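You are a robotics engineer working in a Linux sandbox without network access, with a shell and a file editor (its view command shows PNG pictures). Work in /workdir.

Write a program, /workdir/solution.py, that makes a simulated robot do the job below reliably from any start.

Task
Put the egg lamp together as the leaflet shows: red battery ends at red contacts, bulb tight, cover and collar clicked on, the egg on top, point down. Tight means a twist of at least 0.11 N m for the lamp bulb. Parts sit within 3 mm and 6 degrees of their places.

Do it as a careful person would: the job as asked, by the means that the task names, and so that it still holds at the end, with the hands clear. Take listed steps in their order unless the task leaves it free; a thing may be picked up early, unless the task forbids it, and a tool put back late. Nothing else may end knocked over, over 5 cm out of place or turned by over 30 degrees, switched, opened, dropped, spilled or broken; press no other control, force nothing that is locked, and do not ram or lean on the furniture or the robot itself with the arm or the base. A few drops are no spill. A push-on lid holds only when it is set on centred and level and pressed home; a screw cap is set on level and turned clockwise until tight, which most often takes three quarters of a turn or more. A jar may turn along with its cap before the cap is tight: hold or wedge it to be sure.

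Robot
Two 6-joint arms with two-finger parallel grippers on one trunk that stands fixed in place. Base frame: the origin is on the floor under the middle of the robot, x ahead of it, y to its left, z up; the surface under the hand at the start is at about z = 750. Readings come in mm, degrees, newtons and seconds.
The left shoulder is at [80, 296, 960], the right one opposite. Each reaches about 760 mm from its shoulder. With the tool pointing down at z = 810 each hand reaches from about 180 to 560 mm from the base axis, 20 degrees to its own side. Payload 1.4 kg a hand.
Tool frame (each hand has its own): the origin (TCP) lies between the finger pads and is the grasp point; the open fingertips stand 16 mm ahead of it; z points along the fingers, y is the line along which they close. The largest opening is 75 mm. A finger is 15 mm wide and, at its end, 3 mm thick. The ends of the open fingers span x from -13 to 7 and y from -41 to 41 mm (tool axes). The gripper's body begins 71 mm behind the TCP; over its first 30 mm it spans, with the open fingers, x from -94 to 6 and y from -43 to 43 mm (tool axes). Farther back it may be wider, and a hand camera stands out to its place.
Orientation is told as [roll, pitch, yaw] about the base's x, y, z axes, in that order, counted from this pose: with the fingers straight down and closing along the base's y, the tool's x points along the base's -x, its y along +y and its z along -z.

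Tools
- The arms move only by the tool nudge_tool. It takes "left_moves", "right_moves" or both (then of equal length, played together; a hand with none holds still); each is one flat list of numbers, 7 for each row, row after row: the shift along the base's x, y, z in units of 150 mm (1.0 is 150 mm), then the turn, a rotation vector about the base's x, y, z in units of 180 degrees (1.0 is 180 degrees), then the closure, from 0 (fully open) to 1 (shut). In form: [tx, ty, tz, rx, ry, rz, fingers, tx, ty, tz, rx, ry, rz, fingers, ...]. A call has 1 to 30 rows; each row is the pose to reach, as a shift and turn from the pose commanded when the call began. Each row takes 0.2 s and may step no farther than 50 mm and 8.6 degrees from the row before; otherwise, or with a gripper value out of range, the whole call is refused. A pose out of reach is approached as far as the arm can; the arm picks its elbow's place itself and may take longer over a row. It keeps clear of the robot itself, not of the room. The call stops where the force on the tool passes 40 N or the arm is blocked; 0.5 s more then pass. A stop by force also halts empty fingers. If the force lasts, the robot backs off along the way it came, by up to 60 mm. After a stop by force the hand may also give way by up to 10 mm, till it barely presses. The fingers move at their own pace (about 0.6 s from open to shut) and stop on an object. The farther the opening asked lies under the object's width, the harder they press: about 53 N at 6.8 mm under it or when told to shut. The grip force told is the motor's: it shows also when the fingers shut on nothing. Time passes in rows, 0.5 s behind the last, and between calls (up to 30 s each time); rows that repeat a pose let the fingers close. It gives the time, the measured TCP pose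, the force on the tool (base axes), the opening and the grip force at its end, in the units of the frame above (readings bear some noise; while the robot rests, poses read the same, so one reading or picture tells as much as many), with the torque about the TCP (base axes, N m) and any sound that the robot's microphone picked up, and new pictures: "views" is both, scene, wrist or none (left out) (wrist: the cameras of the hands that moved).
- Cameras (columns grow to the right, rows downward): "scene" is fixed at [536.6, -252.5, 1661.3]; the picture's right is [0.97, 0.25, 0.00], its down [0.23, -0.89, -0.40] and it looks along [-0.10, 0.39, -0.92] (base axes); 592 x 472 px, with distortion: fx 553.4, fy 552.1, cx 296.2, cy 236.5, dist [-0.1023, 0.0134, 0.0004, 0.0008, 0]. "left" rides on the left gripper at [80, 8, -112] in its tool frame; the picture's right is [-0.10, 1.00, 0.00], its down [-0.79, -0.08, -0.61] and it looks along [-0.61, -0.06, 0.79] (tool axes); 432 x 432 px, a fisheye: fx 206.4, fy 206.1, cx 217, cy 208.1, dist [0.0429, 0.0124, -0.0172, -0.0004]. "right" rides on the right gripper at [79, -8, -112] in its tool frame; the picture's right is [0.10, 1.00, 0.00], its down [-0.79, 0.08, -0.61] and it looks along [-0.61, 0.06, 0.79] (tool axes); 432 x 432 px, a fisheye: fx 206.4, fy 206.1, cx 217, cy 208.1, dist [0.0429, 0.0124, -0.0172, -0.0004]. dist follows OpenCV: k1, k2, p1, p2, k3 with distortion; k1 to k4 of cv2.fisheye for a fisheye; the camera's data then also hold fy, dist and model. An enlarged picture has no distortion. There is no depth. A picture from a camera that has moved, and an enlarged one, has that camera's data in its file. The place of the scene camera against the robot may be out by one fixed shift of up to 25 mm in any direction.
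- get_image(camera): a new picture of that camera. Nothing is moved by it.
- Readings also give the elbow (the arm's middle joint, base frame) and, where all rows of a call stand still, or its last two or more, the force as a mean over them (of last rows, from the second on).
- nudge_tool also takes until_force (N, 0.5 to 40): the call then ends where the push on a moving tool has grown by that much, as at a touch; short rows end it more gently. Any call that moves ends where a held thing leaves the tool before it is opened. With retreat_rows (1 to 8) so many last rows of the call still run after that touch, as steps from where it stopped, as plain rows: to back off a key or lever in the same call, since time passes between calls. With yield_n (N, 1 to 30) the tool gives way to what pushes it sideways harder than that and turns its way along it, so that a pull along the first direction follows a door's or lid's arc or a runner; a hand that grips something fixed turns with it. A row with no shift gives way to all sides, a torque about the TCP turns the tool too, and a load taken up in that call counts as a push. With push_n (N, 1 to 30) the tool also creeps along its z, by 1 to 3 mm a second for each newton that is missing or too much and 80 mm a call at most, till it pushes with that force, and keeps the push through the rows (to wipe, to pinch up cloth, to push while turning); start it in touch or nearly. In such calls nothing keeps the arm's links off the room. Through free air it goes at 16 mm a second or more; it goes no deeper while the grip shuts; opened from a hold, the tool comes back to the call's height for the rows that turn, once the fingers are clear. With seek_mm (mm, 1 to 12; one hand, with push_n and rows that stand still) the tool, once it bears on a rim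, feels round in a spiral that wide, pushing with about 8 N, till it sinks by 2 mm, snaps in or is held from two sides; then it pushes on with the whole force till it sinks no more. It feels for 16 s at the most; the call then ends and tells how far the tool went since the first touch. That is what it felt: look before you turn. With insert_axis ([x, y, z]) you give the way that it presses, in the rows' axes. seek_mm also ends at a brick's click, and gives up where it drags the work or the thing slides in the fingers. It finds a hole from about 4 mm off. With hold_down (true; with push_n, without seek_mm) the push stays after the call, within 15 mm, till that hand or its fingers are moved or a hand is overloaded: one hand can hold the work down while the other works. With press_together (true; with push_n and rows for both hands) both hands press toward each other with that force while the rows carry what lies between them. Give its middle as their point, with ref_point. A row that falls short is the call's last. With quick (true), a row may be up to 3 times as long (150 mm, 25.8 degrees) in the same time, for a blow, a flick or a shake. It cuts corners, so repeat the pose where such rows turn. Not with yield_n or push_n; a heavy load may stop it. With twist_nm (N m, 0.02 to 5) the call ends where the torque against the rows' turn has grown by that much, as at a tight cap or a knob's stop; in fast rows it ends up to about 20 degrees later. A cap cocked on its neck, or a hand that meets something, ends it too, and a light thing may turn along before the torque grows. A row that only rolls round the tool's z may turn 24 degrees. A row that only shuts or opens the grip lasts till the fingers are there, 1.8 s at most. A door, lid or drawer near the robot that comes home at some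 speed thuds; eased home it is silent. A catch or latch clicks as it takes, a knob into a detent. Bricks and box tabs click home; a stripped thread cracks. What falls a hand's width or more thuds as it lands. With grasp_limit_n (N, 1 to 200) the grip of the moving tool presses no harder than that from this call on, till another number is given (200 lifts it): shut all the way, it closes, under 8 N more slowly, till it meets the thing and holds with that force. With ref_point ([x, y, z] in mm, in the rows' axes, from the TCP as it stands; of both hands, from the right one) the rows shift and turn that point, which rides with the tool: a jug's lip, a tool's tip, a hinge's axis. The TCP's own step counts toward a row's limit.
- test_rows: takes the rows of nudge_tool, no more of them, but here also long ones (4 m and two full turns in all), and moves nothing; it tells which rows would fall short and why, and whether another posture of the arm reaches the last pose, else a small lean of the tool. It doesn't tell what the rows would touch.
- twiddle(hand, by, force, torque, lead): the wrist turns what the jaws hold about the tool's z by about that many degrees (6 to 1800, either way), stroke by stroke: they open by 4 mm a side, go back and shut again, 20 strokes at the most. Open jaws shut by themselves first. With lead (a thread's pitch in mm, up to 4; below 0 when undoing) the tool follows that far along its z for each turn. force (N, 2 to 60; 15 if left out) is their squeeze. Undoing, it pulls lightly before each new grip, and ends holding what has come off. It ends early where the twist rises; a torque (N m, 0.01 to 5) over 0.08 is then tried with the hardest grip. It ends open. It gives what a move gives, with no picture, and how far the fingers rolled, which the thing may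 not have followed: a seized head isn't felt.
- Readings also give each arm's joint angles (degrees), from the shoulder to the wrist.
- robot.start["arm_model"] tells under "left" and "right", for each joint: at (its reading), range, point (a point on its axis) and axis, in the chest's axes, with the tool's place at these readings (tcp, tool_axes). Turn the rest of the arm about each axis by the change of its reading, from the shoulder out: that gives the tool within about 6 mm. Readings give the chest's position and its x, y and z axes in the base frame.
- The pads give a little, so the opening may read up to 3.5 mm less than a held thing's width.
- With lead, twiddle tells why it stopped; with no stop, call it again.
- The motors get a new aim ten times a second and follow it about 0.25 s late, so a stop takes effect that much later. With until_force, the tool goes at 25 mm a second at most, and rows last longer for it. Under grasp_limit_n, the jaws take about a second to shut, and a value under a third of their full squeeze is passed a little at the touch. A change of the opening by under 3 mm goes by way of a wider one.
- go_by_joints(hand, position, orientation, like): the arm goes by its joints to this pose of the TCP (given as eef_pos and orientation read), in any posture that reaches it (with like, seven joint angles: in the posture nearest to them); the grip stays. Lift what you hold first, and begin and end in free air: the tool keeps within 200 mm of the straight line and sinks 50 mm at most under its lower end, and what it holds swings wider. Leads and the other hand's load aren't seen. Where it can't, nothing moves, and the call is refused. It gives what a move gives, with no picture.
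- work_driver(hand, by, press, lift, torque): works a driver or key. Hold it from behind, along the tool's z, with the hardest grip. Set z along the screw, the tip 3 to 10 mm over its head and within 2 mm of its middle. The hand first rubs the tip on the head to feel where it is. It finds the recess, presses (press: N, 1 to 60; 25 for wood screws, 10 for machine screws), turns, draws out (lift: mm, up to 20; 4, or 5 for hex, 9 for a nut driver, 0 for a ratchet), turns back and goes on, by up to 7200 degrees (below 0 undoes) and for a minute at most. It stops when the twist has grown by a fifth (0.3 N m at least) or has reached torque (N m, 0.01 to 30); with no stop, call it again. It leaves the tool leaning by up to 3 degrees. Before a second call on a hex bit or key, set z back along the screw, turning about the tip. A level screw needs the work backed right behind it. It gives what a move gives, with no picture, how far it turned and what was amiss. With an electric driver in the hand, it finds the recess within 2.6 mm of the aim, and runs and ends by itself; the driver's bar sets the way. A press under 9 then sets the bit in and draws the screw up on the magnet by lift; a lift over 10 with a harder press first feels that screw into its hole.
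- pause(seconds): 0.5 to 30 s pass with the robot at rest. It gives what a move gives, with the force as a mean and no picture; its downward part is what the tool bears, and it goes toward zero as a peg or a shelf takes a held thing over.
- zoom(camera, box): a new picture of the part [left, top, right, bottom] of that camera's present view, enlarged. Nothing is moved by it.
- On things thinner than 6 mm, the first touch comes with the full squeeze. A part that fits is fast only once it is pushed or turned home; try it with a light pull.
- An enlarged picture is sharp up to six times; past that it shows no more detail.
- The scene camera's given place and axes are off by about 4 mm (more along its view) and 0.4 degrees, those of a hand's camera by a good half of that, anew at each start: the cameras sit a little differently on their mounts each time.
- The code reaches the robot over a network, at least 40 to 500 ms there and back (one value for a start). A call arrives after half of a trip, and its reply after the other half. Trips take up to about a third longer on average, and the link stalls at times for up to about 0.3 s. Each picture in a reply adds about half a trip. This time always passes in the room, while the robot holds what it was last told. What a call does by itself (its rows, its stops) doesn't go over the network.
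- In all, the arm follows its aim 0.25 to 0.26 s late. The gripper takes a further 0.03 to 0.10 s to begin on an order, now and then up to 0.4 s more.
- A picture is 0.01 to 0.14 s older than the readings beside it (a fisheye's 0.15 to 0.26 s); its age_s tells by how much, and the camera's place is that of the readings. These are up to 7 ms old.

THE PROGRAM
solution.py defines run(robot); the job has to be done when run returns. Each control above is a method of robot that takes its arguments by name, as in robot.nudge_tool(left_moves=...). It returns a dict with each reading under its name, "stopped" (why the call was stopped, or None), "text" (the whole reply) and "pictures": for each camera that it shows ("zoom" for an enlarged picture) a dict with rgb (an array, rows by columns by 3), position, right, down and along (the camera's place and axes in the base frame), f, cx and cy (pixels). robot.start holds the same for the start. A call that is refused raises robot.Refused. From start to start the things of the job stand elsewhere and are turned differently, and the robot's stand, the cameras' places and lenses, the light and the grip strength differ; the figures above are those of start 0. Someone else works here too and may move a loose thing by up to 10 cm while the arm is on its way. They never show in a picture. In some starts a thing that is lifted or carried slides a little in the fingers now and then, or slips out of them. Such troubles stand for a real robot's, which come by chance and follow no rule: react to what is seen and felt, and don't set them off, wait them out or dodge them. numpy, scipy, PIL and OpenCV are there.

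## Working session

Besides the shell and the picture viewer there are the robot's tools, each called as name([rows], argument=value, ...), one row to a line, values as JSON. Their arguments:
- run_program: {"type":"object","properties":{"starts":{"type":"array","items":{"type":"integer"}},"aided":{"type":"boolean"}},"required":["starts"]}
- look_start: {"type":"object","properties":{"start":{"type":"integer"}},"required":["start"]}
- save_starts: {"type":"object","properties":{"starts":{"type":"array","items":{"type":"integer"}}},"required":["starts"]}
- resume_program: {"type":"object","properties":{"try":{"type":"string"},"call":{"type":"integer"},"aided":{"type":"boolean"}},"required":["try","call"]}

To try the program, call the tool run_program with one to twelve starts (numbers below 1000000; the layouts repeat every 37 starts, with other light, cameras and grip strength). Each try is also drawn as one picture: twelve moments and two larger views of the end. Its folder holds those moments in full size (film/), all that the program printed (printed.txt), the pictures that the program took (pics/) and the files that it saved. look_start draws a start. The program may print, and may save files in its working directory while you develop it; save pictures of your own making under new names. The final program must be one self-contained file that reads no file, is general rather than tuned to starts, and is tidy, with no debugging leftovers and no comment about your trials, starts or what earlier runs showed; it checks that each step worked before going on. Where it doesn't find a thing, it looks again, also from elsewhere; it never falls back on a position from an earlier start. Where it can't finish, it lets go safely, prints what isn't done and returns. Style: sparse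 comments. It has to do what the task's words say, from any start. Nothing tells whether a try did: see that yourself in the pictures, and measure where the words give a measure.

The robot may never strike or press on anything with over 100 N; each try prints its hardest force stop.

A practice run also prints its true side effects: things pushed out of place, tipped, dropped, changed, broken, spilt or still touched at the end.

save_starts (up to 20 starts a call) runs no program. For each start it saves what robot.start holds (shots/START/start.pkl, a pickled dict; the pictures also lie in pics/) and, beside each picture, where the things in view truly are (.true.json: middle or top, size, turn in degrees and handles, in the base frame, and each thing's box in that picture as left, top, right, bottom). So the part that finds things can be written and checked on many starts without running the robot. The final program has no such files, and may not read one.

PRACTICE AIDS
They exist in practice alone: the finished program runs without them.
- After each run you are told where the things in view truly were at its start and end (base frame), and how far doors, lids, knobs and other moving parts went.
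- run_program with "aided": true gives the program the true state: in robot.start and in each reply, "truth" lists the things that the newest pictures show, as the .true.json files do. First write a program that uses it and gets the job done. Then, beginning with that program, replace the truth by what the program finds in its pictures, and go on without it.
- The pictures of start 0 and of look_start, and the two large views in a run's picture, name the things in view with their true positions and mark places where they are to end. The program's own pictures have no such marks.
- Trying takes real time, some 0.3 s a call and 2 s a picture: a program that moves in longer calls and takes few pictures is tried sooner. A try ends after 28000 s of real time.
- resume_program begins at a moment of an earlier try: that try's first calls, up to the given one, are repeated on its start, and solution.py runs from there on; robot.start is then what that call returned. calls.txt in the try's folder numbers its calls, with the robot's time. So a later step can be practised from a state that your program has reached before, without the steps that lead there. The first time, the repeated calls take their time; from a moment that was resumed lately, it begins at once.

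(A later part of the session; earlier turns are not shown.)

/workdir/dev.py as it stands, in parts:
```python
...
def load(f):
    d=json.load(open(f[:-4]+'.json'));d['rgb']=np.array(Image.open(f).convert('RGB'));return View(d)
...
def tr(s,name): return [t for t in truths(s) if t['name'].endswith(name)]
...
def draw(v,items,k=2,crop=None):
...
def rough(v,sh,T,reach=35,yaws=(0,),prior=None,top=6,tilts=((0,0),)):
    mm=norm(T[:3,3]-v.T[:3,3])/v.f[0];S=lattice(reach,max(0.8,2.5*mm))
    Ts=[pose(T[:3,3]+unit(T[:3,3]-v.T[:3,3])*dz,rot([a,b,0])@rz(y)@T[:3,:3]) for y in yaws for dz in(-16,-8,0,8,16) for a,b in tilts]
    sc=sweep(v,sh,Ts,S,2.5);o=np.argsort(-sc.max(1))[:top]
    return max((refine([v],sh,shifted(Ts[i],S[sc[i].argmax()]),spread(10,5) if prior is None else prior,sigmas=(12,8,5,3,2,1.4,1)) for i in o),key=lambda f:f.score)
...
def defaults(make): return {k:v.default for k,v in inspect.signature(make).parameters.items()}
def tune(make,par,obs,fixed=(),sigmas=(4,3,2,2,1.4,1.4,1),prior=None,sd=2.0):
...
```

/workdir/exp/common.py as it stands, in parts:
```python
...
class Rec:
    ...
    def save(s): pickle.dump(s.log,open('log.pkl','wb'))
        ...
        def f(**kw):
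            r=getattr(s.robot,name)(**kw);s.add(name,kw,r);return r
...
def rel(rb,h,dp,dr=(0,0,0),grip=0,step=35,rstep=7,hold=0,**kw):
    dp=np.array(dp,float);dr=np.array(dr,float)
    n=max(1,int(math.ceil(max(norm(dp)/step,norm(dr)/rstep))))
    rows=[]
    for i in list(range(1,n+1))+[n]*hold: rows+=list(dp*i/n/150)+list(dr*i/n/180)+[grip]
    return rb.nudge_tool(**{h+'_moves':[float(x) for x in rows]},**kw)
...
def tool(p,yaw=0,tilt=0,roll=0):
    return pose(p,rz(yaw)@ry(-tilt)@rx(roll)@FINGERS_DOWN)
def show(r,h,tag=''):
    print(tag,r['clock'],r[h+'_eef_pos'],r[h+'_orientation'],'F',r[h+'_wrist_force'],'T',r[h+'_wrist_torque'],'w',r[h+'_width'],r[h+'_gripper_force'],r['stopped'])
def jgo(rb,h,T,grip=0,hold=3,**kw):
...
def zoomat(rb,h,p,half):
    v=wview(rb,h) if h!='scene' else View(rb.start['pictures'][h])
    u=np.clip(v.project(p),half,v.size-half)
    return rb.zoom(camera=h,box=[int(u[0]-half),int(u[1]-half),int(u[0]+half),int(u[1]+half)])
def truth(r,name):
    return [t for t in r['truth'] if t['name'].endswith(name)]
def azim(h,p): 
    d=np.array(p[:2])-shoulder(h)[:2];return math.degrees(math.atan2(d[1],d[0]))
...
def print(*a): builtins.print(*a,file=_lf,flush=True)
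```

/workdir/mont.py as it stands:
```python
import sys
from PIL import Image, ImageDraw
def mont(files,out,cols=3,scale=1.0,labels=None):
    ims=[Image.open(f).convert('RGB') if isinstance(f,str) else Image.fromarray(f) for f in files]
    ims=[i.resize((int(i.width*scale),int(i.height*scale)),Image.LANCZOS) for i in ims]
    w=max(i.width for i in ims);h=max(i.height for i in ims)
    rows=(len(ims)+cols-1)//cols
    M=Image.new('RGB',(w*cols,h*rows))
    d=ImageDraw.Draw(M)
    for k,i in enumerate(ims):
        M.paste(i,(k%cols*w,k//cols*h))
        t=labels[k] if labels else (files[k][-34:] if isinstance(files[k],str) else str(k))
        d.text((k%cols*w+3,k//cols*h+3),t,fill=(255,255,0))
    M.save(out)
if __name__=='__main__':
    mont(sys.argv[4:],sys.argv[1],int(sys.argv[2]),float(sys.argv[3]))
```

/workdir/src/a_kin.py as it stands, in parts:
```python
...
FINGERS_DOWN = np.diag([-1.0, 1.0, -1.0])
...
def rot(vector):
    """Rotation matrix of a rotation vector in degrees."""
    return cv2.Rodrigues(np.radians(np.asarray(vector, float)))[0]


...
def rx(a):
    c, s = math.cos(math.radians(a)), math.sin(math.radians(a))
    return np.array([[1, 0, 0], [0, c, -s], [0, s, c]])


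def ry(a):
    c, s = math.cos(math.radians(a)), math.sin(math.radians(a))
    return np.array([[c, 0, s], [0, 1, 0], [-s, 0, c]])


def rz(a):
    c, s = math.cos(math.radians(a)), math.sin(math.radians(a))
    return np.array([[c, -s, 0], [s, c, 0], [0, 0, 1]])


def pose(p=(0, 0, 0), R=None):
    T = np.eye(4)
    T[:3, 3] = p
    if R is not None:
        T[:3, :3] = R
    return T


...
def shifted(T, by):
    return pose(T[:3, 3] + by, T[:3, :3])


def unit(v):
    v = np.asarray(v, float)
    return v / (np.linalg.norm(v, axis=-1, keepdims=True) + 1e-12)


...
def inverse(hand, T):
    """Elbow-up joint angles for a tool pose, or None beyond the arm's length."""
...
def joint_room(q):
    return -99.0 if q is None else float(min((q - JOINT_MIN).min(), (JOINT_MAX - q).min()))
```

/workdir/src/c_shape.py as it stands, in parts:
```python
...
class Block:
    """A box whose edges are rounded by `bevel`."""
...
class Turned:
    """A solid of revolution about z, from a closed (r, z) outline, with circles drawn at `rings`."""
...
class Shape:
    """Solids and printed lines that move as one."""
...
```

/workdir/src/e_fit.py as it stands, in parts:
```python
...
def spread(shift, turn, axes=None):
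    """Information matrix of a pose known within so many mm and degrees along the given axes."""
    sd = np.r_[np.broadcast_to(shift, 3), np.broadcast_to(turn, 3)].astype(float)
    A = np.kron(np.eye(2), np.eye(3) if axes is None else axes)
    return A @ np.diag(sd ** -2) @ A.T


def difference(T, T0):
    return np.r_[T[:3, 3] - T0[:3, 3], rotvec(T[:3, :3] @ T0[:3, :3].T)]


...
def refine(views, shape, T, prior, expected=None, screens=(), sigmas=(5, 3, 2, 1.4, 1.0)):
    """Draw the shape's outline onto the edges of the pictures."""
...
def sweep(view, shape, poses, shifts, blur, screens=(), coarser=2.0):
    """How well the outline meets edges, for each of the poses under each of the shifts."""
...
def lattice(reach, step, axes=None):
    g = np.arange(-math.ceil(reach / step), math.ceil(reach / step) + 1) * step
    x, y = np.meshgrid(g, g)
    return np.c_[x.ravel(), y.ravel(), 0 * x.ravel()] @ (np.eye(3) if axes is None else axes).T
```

View /workdir/tmp/a.png

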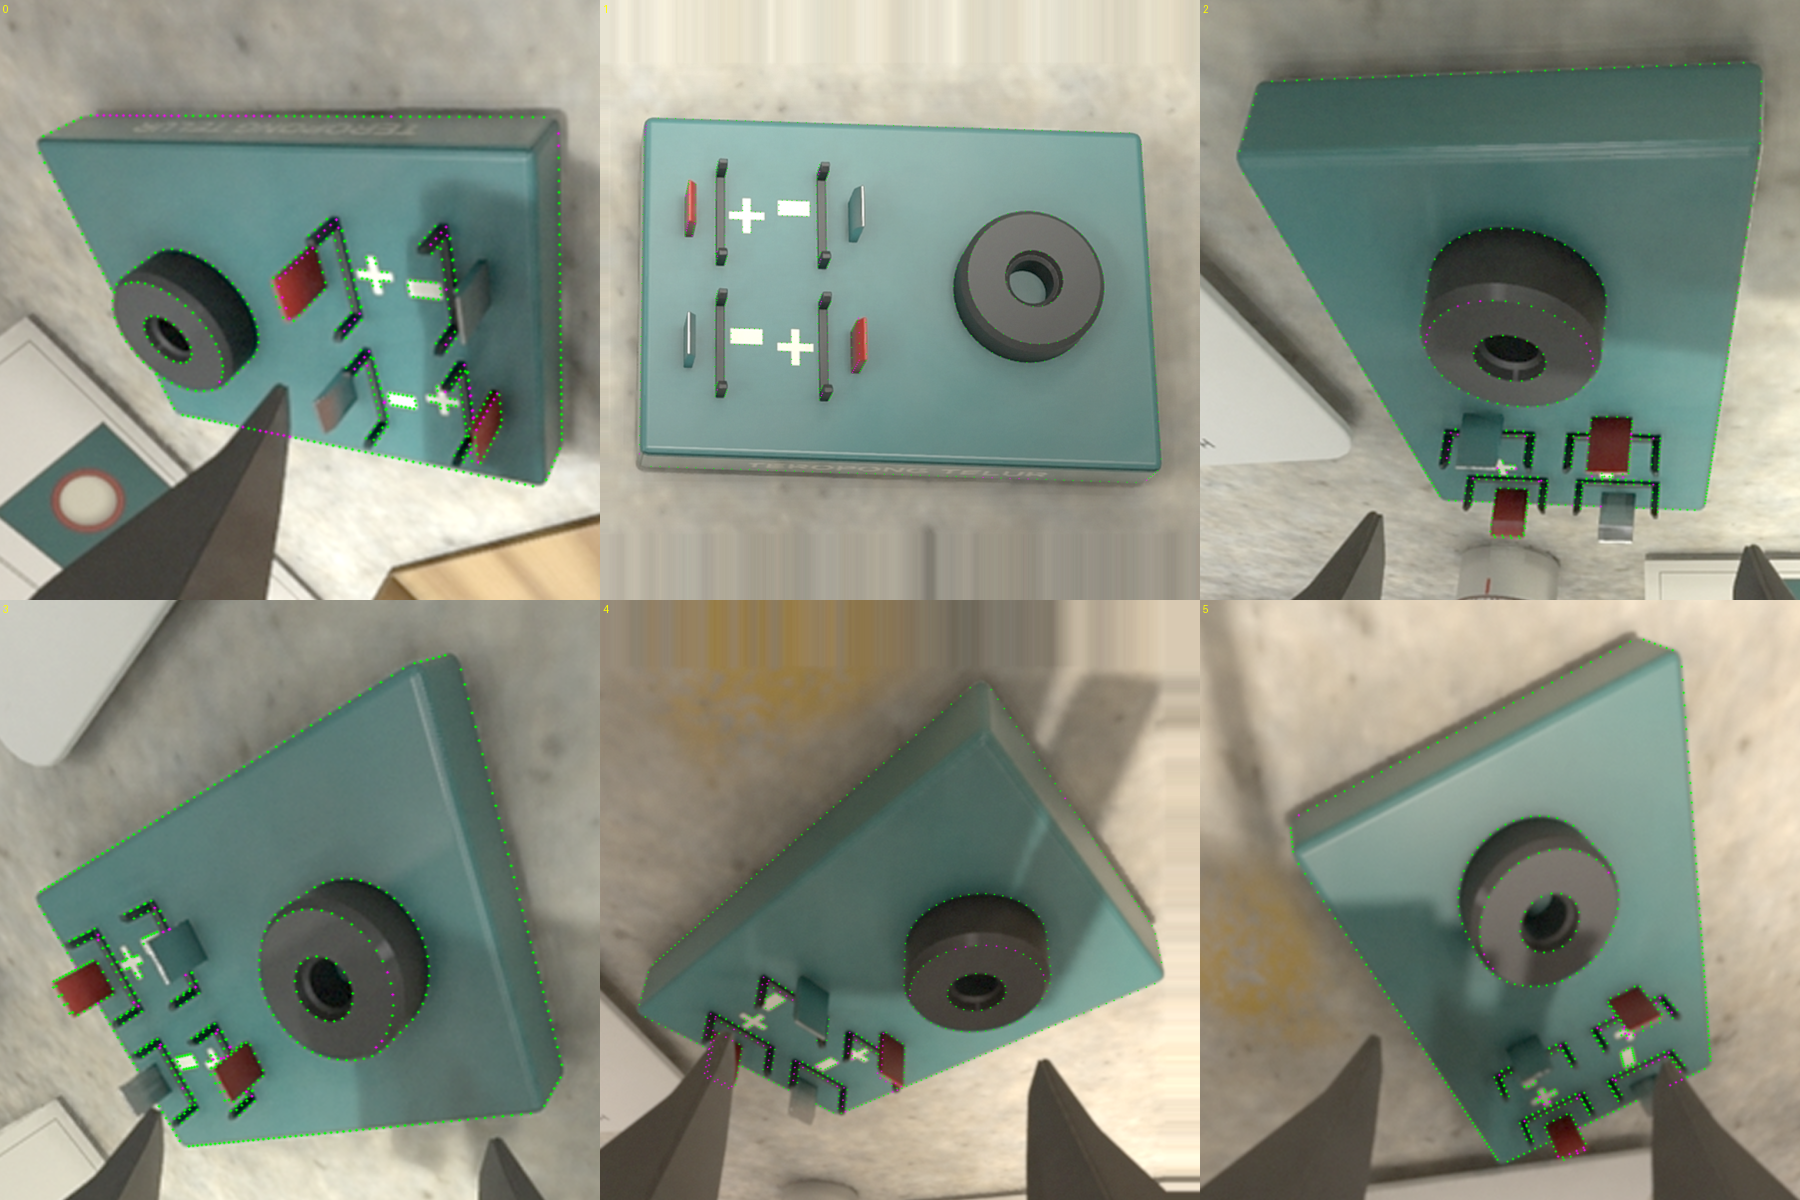

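```bash
cd /workdir; cat > g3.py <<'E'
from dev import *
def collar(r1=17.5,r2=12,z2=4,z3=1): return Shape([Turned([(28,-11),(28,11),(r1,11),(r2,z2),(r2,z3),(24.3,z3),(24.3,-11)],[(28,11),(r1,11),(r2,z2)])])
def lens(r1=17.5,zg=4,rb=23.5): return Shape([Turned([(rb,-11),(23.5,-8),(23.5,11),(r1,11),(r1,zg),(0,zg),(0,-11)],[(23.5,11),(r1,11),(r1,zg)])])
def chimney(r1=25.5,r2=20,z2=29): return Shape([Turned([(27,-39),(27,39),(r1,39),(24.3,35),(24.3,z2),(r2,z2),(r2,z2-3),(24.5,z2-3),(24.5,-39)],[(27,39),(r2,z2)])])
def battery(zr=8,zt=24): return Shape([Turned([(0,-25),(13,-25),(13,zt),(0,zt)],[(13,-25),(13,zr),(13,zt)])])
def bulb(rs=7,z0=-9,r0=8,z1=-2,z2=17,r3=9): return Shape([Turned([(0,-26.5),(rs,-26.5),(rs,z0),(0,z0)]),Turned([(0,z0),(r0,z0),(15,z1),(15,z2),(r3,26.5),(0,26.5)])])
def egg(a=.1,b=0,r=22.4):
    t=np.linspace(0,np.pi,41);c=np.cos(t);return Shape([Turned(np.c_[r*np.sin(t)*(1+a/20*c+b/20*c*c),31*c])])
def cover(zt=10,hx=6,hy=20,bev=1,hb=2.): return Shape([Block((-33.5,-43.5,-26),(33.5,43.5,zt),bev),Block((-hx,-hy,zt-2),(hx,hy,26),hb)])
ims=[]
for i,(n,make) in enumerate([('cover',cover),('chimney',chimney),('lens',lens),('collar',collar),('battery',battery),('bulb',bulb),('duck egg',egg)]):
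    if len(sys.argv)>1 and n not in sys.argv: continue
    obs=[];par=defaults(make)
    if n=='duck egg':par['a']=2
    for s in(0,3,13,14):
        b=tr(s,n)[-1];T=pose(b['centre'],rz(b['yaw'])@(ry(79) if n=='battery' else np.eye(3)))
        if b['tilt']>50: T=pose(b['centre'],ry(76))
        v=load(sorted(glob.glob(f'runs/005_start{s}/pics/*zoom.png'))[i])
        F=rough(v,make(**par),T,yaws=range(0,360,20) if b['tilt']>50 else(-5,0,5) if n in('cover','battery') else(0,),tilts=((0,0),(7,0),(-7,0),(0,7),(0,-7)),reach=20);print(n,s,round(F.score,2),F.count,difference(F.T,T))
        obs.append([v,F.T])
    par=tune(make,par,obs,('z3','bev'),sigmas=(12,12,8,8,5,4,3,2,2,1.4,1.4,1))
    ims+=[draw(v,[(make(**par),T)],2,330) for v,T in obs]
mont(ims,'tmp/a.png',6)
E
export OMP_NUM_THREADS=1; time timeout 560 python3 g3.py
```

```text
cover 0 0.76 206 [-2.8  -5.95 -2.67 -6.93 -5.4   2.62]
cover 3 0.79 266 [-9.65  0.64  1.52 -0.55  3.12  2.02]
cover 13 0.77 331 [ 2.44  0.3  -5.2   0.91 -1.08 -1.7 ]
cover 14 0.75 331 [-2.64 -2.97 -0.96 -0.69 -0.98  1.07]
[0.79 0.8  0.78 0.8 ] zt=7.60, hx=5.56, hy=20.32, bev=1.00, hb=0.11
chimney 0 0.7 207 [-3.16 -5.53  0.05 -2.13 -0.07 -2.24]
chimney 3 0.68 209 [-5.04  4.73  0.97 -1.38  2.83 -0.01]
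chimney 13 0.76 209 [ 4.4  -0.83 -2.22  1.17 -0.77  0.81]
chimney 14 0.74 204 [-2.07 -1.74  1.38 -0.5  -0.38  0.17]
[0.87 0.77 0.84 0.9 ] r1=25.50, r2=18.97, z2=28.05
lens 0 0.63 188 [-2.76 -5.48 -1.06 -1.84  0.15  0.24]
lens 3 0.59 188 [-8.37  7.27  2.6  -0.9   3.37  0.14]
lens 13 0.59 189 [ 1.67  1.53 -4.59 -8.4  -9.68  0.46]
lens 14 0.61 189 [-2.29 -3.38 -0.04 -0.44 -0.05  0.47]
[0.9  0.88 0.9  0.89] r1=18.15, zg=0.14, rb=23.46
collar 0 0.63 210 [-5.73 -4.93  1.08 -1.83  0.73 -0.12]
collar 3 0.6 198 [-9.25  7.23  5.04 -0.62  3.62  0.01]
collar 13 0.63 212 [ 2.69 -2.45 -2.6   0.65 -0.8   0.32]
collar 14 0.66 211 [-2.96 -4.45  2.66 -0.72 -0.31  0.19]
[0.95 0.93 0.94 0.96] r1=18.09, r2=12.48, z2=4.98, z3=1.00
battery 0 0.8 104 [-5.31 -7.24 -5.1  10.17  4.14  2.26]
battery 3 0.74 102 [-8.98  6.35  0.78 13.64  3.56  2.18]
battery 13 0.77 105 [ 3.92 -0.65 -6.14  5.34 12.12 -1.37]
battery 14 0.78 104 [-2.04 -2.92 -1.2   4.73 11.19  0.41]
[0.84 0.83 0.77 0.8 ] zr=7.49, zt=23.18
bulb 0 0.59 58 [  9.38 -14.67  -2.28   8.22  -5.76  -0.35]
bulb 3 0.58 57 [  9.94 -21.97   0.74   8.67  -3.16   0.18]
bulb 13 0.5 66 [ 3.68  7.53 -3.61  2.35 -6.28  0.12]
bulb 14 0.53 65 [ 0.8  14.45 -4.22  1.62 -1.46  0.23]
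[0.5  0.55 0.6  0.9 ] rs=6.64, z0=-9.00, r0=8.00, z1=1.65, z2=16.77, r3=9.43
duck egg 0 0.97 76 [  1.58 -16.78  -1.74  -3.95   2.54  -0.08]
duck egg 3 0.89 65 [  0.7  -16.72  -1.95   5.47  -7.72 -66.86]
duck egg 13 0.88 77 [-3.37 -0.8   4.39  1.92  0.29 -0.16]
duck egg 14 0.95 79 [ -2.04   4.39   5.49   0.52  -1.72 163.83]
[0.98 0.9  0.86 0.97] a=2.17, b=0.09, r=22.46
real	0m24.299s
user	0m25.046s
sys	0m0.776s
```

View /workdir/tmp/a.png

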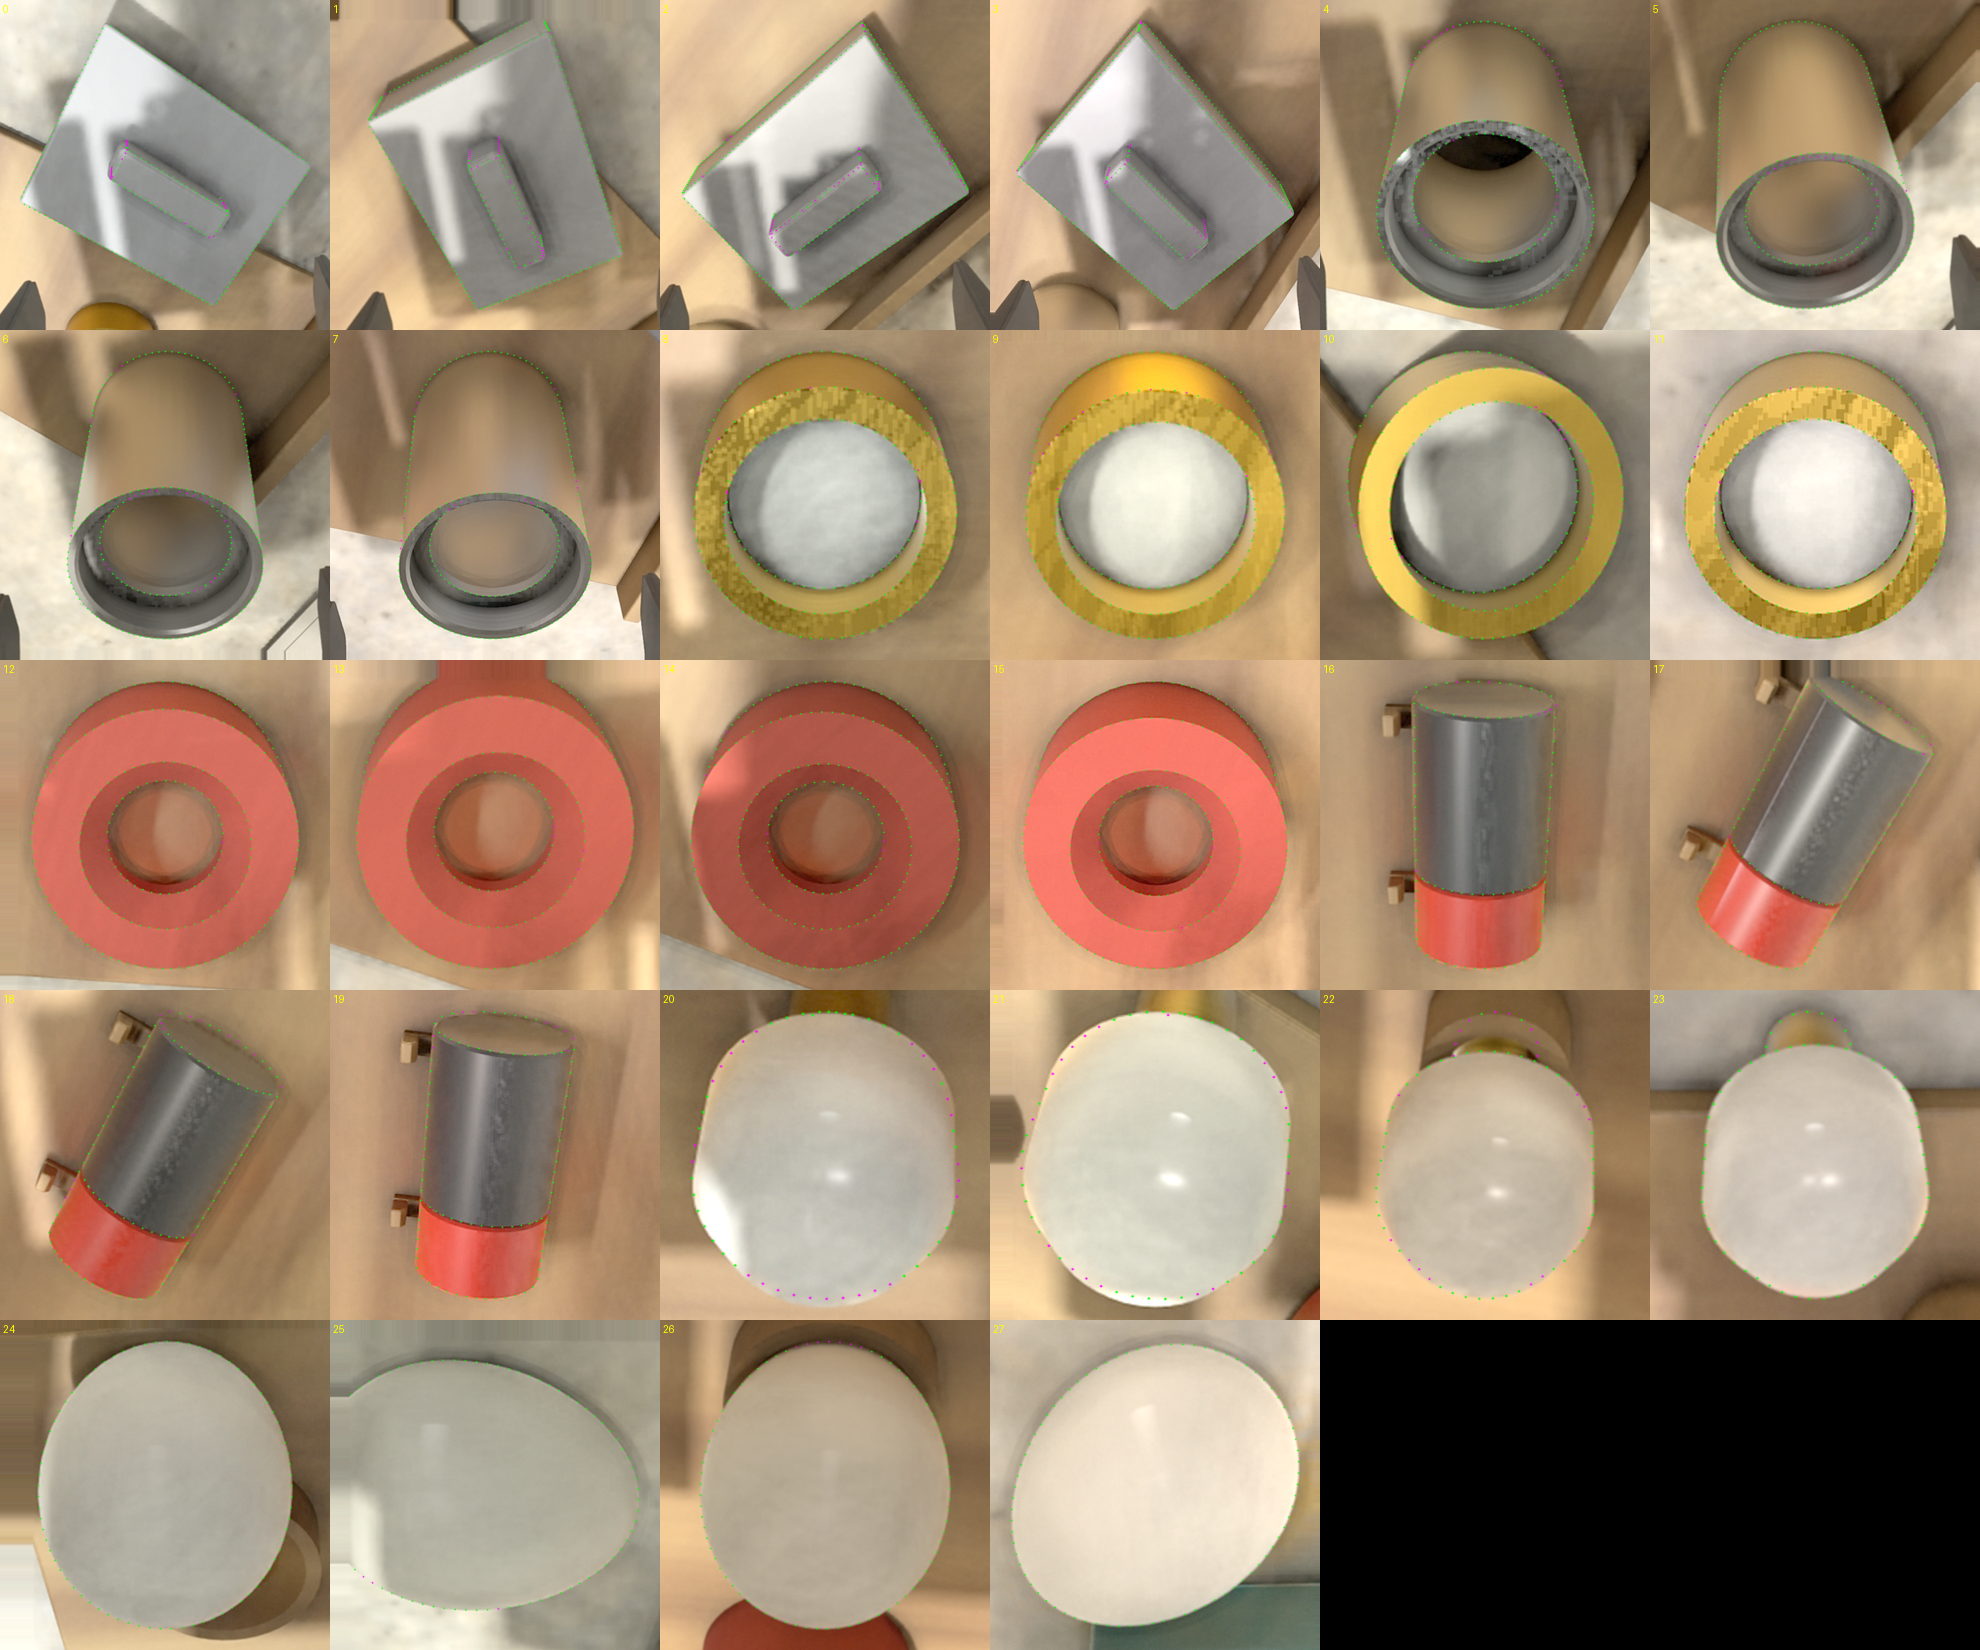

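```bash
cd /workdir; cat > exp/e4.py <<'E'
def aim(h,target,dist,dyaw,tilt,roll=0):
    for t in range(tilt,60,3):
        R=rz(azim(h,target))@ry(-t)@rx(roll)@rz(dyaw)@FINGERS_DOWN
        d=R@unit([-.2,0,1])
        T=pose(target-d*dist-R@[80,0,-112],R)
        T[2,3]=max(T[2,3],875)
        if joint_room(inverse(h,T))>4:return T
def run(robot):
    rb=Rec(robot);st=robot.start
    P={n:np.array(truth(st,n)[-1]['centre']) for n in('base','bulb','board')}
    jgo(rb,'right',tool([280,-380,980],-20),hold=0)
    for h in('left','right'):
        c=P['board']+([0,0,0] if h=='left' else[30,-60,0])
        for d,y,t,ro in[(330,0,0,0),(260,0,0,0),(260,50,0,0),(280,100,0,0),(260,0,0,0),(260,-50,0,0),(280,-100,0,0),(300,0,20,0),(280,0,5,20),(280,0,5,-20),(260,0,0,0)]:
            r=jgo(rb,h,aim(h,c,d,y,t,ro),hold=7,views='wrist');show(r,h)
        if h=='left':
            jgo(rb,'left',tool([330,400,900],10),hold=3)
        else:
            for d,y,t,ro in[(260,0,0,0),(260,80,0,0),(260,-80,0,0),(260,0,35,0)]:
                r=jgo(rb,h,aim(h,P['base'],d,y,t,ro),hold=7,views='wrist');show(r,h)
            jgo(rb,h,tool([470,-130,900],20),hold=3)
        for g in(0,.4,.65,1):
            r=rel(rb,h,[0,0,0],grip=g,hold=5,views='wrist');show(r,h)
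            rb.zoom(camera=h,box=[150,135,290,275])
    jgo(rb,'right',tool([350,-60,900],0),hold=3)
    jgo(rb,'left',tool([350,90,930],-90,45),hold=7,views='wrist')
    zoomat(rb,'left',[350,-60,950],75)
    jgo(rb,'left',tool([250,430,980],30),hold=0)
    a=azim('right',P['bulb'])
    jgo(rb,'right',tool(P['bulb']+[0,0,75]-rz(a)[:,0]*70,a,40),hold=7)
    zoomat(rb,'right',P['bulb'],45)
    jgo(rb,'right',tool([280,-380,980],-20),hold=0,views='scene')
    rb.save()
E
cat src/a_kin.py src/b_cam.py exp/common.py exp/e4.py > solution.py
```

```text
(no output)
```

run_program(starts=[0,3,14], aided=true)

```text
start 0: the program ran to its end; ended at 144 s after 52 calls; force stops 0; side effects: none; picture: runs/007_start0/film.png
truly, at the start (base frame, mm): egg lamp base middle [619.0, -14.0, 774.0], turned 12.0 degrees; battery middle [261.0, 97.0, 774.0], turned -43.0 degrees; battery middle [302.0, 141.0, 774.0], turned -43.0 degrees; lamp chimney middle [482.0, 169.0, 797.0], turned 32.0 degrees; lens middle [406.0, 205.0, 769.0], turned -117.0 degrees; white duck egg middle [365.0, -34.0, 789.0], turned 70.0 degrees; battery cover middle [325.0, 260.0, 781.0], turned -49.0 degrees; lamp bulb middle [355.0, 58.0, 784.0], turned 56.0 degrees; rubber collar middle [455.0, 70.0, 769.0], turned -43.0 degrees; lamp parts board middle [400.0, 128.0, 765.0], turned -43.0 degrees; egg lamp leaflet middle [723.0, 276.0, 883.0], turned -48.0 degrees
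truly, at the end (base frame, mm): egg lamp base middle [619.0, -14.0, 774.0], turned 12.0 degrees; battery middle [261.0, 97.0, 774.0], turned -43.0 degrees; battery middle [302.0, 141.0, 774.0], turned -43.0 degrees; lamp chimney middle [482.0, 169.0, 797.0], turned 32.0 degrees; lens middle [406.0, 205.0, 769.0], turned -117.0 degrees; white duck egg middle [365.0, -34.0, 789.0], turned 70.0 degrees; battery cover middle [325.0, 260.0, 781.0], turned -49.0 degrees; lamp bulb middle [355.0, 58.0, 784.0], turned 56.0 degrees; rubber collar middle [455.0, 70.0, 769.0], turned -43.0 degrees; lamp parts board middle [400.0, 128.0, 765.0], turned -43.0 degrees; wide aluminium pot middle [116.0, 804.0, 838.0], turned -45.0 degrees
truly, parts that move: timer dial turns from 0 (shut) to 355 (open) degrees: 0 at the start, 0 to 0 on the way, 0 at the end; kitchen scale tare button slides from 0 (shut) to 2 (open) mm: -0 at the start, -0 to -0 on the way, -0 at the end

start 3: the program ran to its end; ended at 148 s after 52 calls; force stops 0; side effects: none; picture: runs/007_start3/film.png
truly, at the start (base frame, mm): egg lamp base middle [658.0, -38.0, 774.0], turned -144.0 degrees; battery middle [282.0, 160.0, 774.0], turned -58.0 degrees; battery middle [333.0, 191.0, 774.0], turned -58.0 degrees; lamp chimney middle [553.0, 169.0, 797.0], turned 127.0 degrees; lens middle [392.0, 135.0, 769.0], turned -22.0 degrees; white duck egg middle [387.0, -72.0, 772.0], turned 67.0 degrees; battery cover middle [400.0, 258.0, 784.0], turned -81.0 degrees; lamp bulb middle [289.0, 87.0, 784.0], turned 103.0 degrees; rubber collar middle [462.0, 83.0, 769.0], turned -58.0 degrees; lamp parts board middle [424.0, 154.0, 765.0], turned -58.0 degrees; egg lamp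 leaflet middle [722.0, 320.0, 883.0], turned -45.0 degrees
truly, at the end (base frame, mm): egg lamp base middle [658.0, -38.0, 774.0], turned -144.0 degrees; battery middle [282.0, 160.0, 774.0], turned -58.0 degrees; battery middle [333.0, 191.0, 774.0], turned -58.0 degrees; lamp chimney middle [553.0, 169.0, 797.0], turned 127.0 degrees; lens middle [392.0, 135.0, 769.0], turned -22.0 degrees; white duck egg middle [387.0, -72.0, 772.0], turned 67.0 degrees; battery cover middle [400.0, 258.0, 784.0], turned -81.0 degrees; lamp bulb middle [289.0, 87.0, 784.0], turned 103.0 degrees; rubber collar middle [462.0, 83.0, 769.0], turned -58.0 degrees; lamp parts board middle [424.0, 154.0, 765.0], turned -58.0 degrees
truly, parts that move: timer dial turns from 0 (shut) to 355 (open) degrees: 0 at the start, 0 to 0 on the way, 0 at the end; kitchen scale tare button slides from 0 (shut) to 2 (open) mm: -0 at the start, -0 to -0 on the way, -0 at the end

start 14: the program ran to its end; ended at 138 s after 52 calls; force stops 0; side effects: none; picture: runs/007_start14/film.png
truly, at the start (base frame, mm): egg lamp base middle [646.0, -102.0, 774.0], turned -160.0 degrees; battery middle [320.0, 72.0, 774.0], turned -45.0 degrees; battery middle [363.0, 115.0, 774.0], turned -45.0 degrees; lamp chimney middle [554.0, 101.0, 797.0], turned 131.0 degrees; lens middle [283.0, 181.0, 761.0], turned -76.0 degrees; white duck egg middle [550.0, -186.0, 772.0], turned 100.0 degrees; battery cover middle [491.0, 179.0, 784.0], turned -68.0 degrees; lamp bulb middle [367.0, -39.0, 776.0], turned 144.0 degrees; rubber collar middle [472.0, 38.0, 769.0], turned -110.0 degrees; lamp parts board middle [460.0, 99.0, 765.0], turned -45.0 degrees
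truly, at the end (base frame, mm): egg lamp base middle [646.0, -102.0, 774.0], turned -160.0 degrees; battery middle [320.0, 72.0, 774.0], turned -45.0 degrees; battery middle [363.0, 115.0, 774.0], turned -45.0 degrees; lamp chimney middle [554.0, 101.0, 797.0], turned 131.0 degrees; lens middle [283.0, 181.0, 761.0], turned -76.0 degrees; white duck egg middle [550.0, -186.0, 772.0], turned 100.0 degrees; battery cover middle [491.0, 179.0, 784.0], turned -68.0 degrees; lamp bulb middle [367.0, -39.0, 776.0], turned 144.0 degrees; rubber collar middle [472.0, 38.0, 769.0], turned -110.0 degrees; boiled egg middle [255.0, 706.0, 847.0], turned 60.0 degrees; boiled egg middle [225.0, 738.0, 857.0], turned 115.0 degrees; boiled egg middle [61.0, 710.0, 848.0], turned 171.0 degrees; wide aluminium pot middle [186.0, 804.0, 838.0], turned -45.0 degrees; lamp parts board middle [460.0, 99.0, 765.0], turned -45.0 degrees
truly, parts that move: timer dial turns from 0 (shut) to 355 (open) degrees: 0 at the start, 0 to 0 on the way, 0 at the end; kitchen scale tare button slides from 0 (shut) to 2 (open) mm: -0 at the start, -0 to -0 on the way, -0 at the end
```

```bash
cd /workdir; python3 mont.py tmp/a.png 4 1 $(ls runs/007_start3/pics/*.png | tail -12 | head -11) $(ls runs/007_start14/pics/*.png | tail -2 | head -1)
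```

```text
(no output)
```

View /workdir/tmp/a.png

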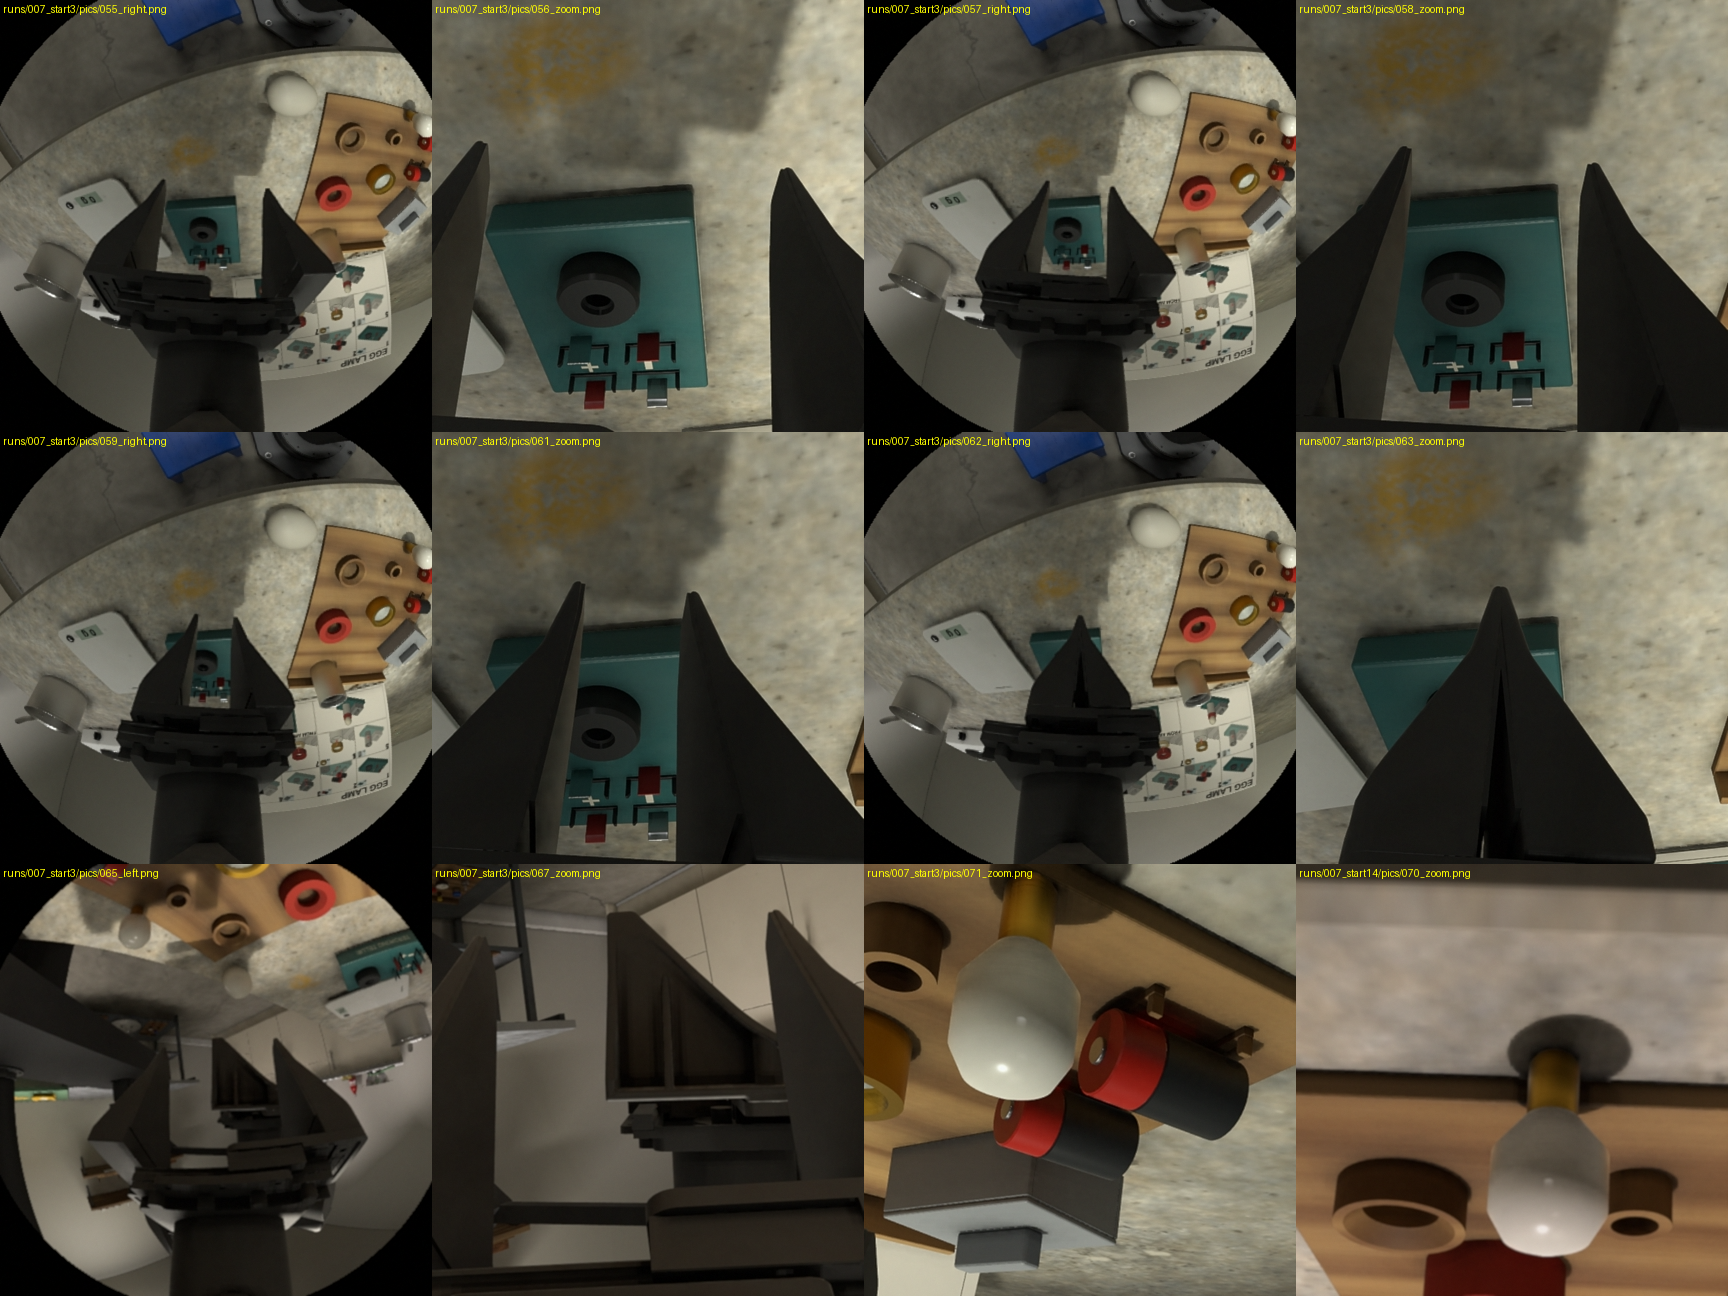

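```bash
cd /workdir; cat >> dev.py <<'E'
def runlog(d):
    "list of (name,kw,reply,{cam:View}) with pictures attached"
    L=pickle.load(open(d+'/log.pkl','rb'));out=[]
    files={c:sorted(glob.glob(f'{d}/pics/*_{c}.png'),key=lambda f:int(f.split('/')[-1].split('_')[0])) for c in('left','right','scene','zoom')};k={c:0 for c in files}
    for n,kw,r in L:
        V={}
        for c in r['pictures']:
            V[c]=files[c][k[c]];k[c]+=1
        out.append((n,kw,r,V))
    return out
def read(r,h): return pose(r[h+'_eef_pos'],Rotation.from_euler('xyz',r[h+'_orientation'],degrees=True).as_matrix()@FINGERS_DOWN)
E
cat > g4.py <<'E'
from dev import *
def board(ry0=147,bx=5,by=-110,br=11,bi=7,bh=22,ex=80,ey=-100,er=21,ei=18,eh=22):
    return Shape([Block((-125,-155,0),(125,155,8),.6),Block((-125,ry0,8),(125,155,30),.6),Turned([(bi,8),(br,8),(br,bh),(bi,bh)],[(br,bh),(bi,bh)],(bx,by,0)),Turned([(14,8),(er,8),(er,eh),(ei,eh),(14,eh-4)],[(er,eh),(ei,eh)],(ex,ey,0))],step=4)
if __name__=='__main__':
  obs=[];meta=[]
  for s in(0,3,14):
    b=tr(s,'board')[0];T=pose(b['centre'][:2]+[750],rz(b['yaw']));L=runlog(f'runs/007_start{s}')
    for h in('left','right'):
        for n,kw,r,V in [l for l in L if h in l[3]][:12]:
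            v=load(V[h]);c=v.T[:3,3];sh=board()
            Ts=[pose(c,rot([a,b_,y]))@pose(-c)@T for a in(-4,0,4) for b_ in(-4,0,4) for y in(-6,-3,0,3,6)]
            Ts=[shifted(t,[0,0,dz]) for t in Ts for dz in(-10,0,10)]
            S=lattice(27,3);sc=sweep(v,sh,Ts,S,2.5);o=np.argsort(-sc.max(1))[:4]
            F=max((refine([v],sh,shifted(Ts[i],S[sc[i].argmax()]),spread(10,5),sigmas=(6,4,3,2,1.4,1)) for i in o),key=lambda f:f.score)
            obs.append([v,F.T]);meta.append((s,h,r))
  par=tune(board,defaults(board),obs,sigmas=(3,2,1.4,1))
  out=[]
  for (v,T),(s,h,r) in zip(obs,meta):
      F=refine([v],board(**par),T,spread(10,5),sigmas=(1.4,1));out.append((s,h,r,v.T,F.T,F.information,F.score))
  pickle.dump(out,open('tmp/boardfits.pkl','wb'))
  mont([draw(v,[(board(**par),T)],2,500) for v,T in obs[1::9]],'tmp/a.png',4)
E
export OMP_NUM_THREADS=1; time timeout 560 python3 g4.py
```

```text
[0.73 0.8  0.77 0.7  0.76 0.77 0.8  0.73 0.71 0.72 0.78 0.77 0.62 0.69 0.66 0.69 0.72 0.63 0.68 0.77 0.63 0.58 0.62 0.65 0.66 0.72 0.72 0.6  0.7  0.72 0.69 0.6  0.71 0.69 0.68 0.71 0.62 0.67 0.58
 0.66 0.7  0.56 0.68 0.75 0.63 0.6  0.61 0.58 0.61 0.86 0.83 0.82 0.85 0.84 0.86 0.8  0.87 0.79 0.81 0.84 0.6  0.68 0.64 0.61 0.74 0.64 0.64 0.81 0.65 0.65 0.62 0.64] ry0=147.41, bx=4.74, by=-109.61, br=9.83, bi=7.56, bh=19.51, ex=79.25, ey=-99.24, er=19.69, ei=19.16, eh=20.45
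real	1m12.895s
user	1m12.929s
sys	0m0.963s
```

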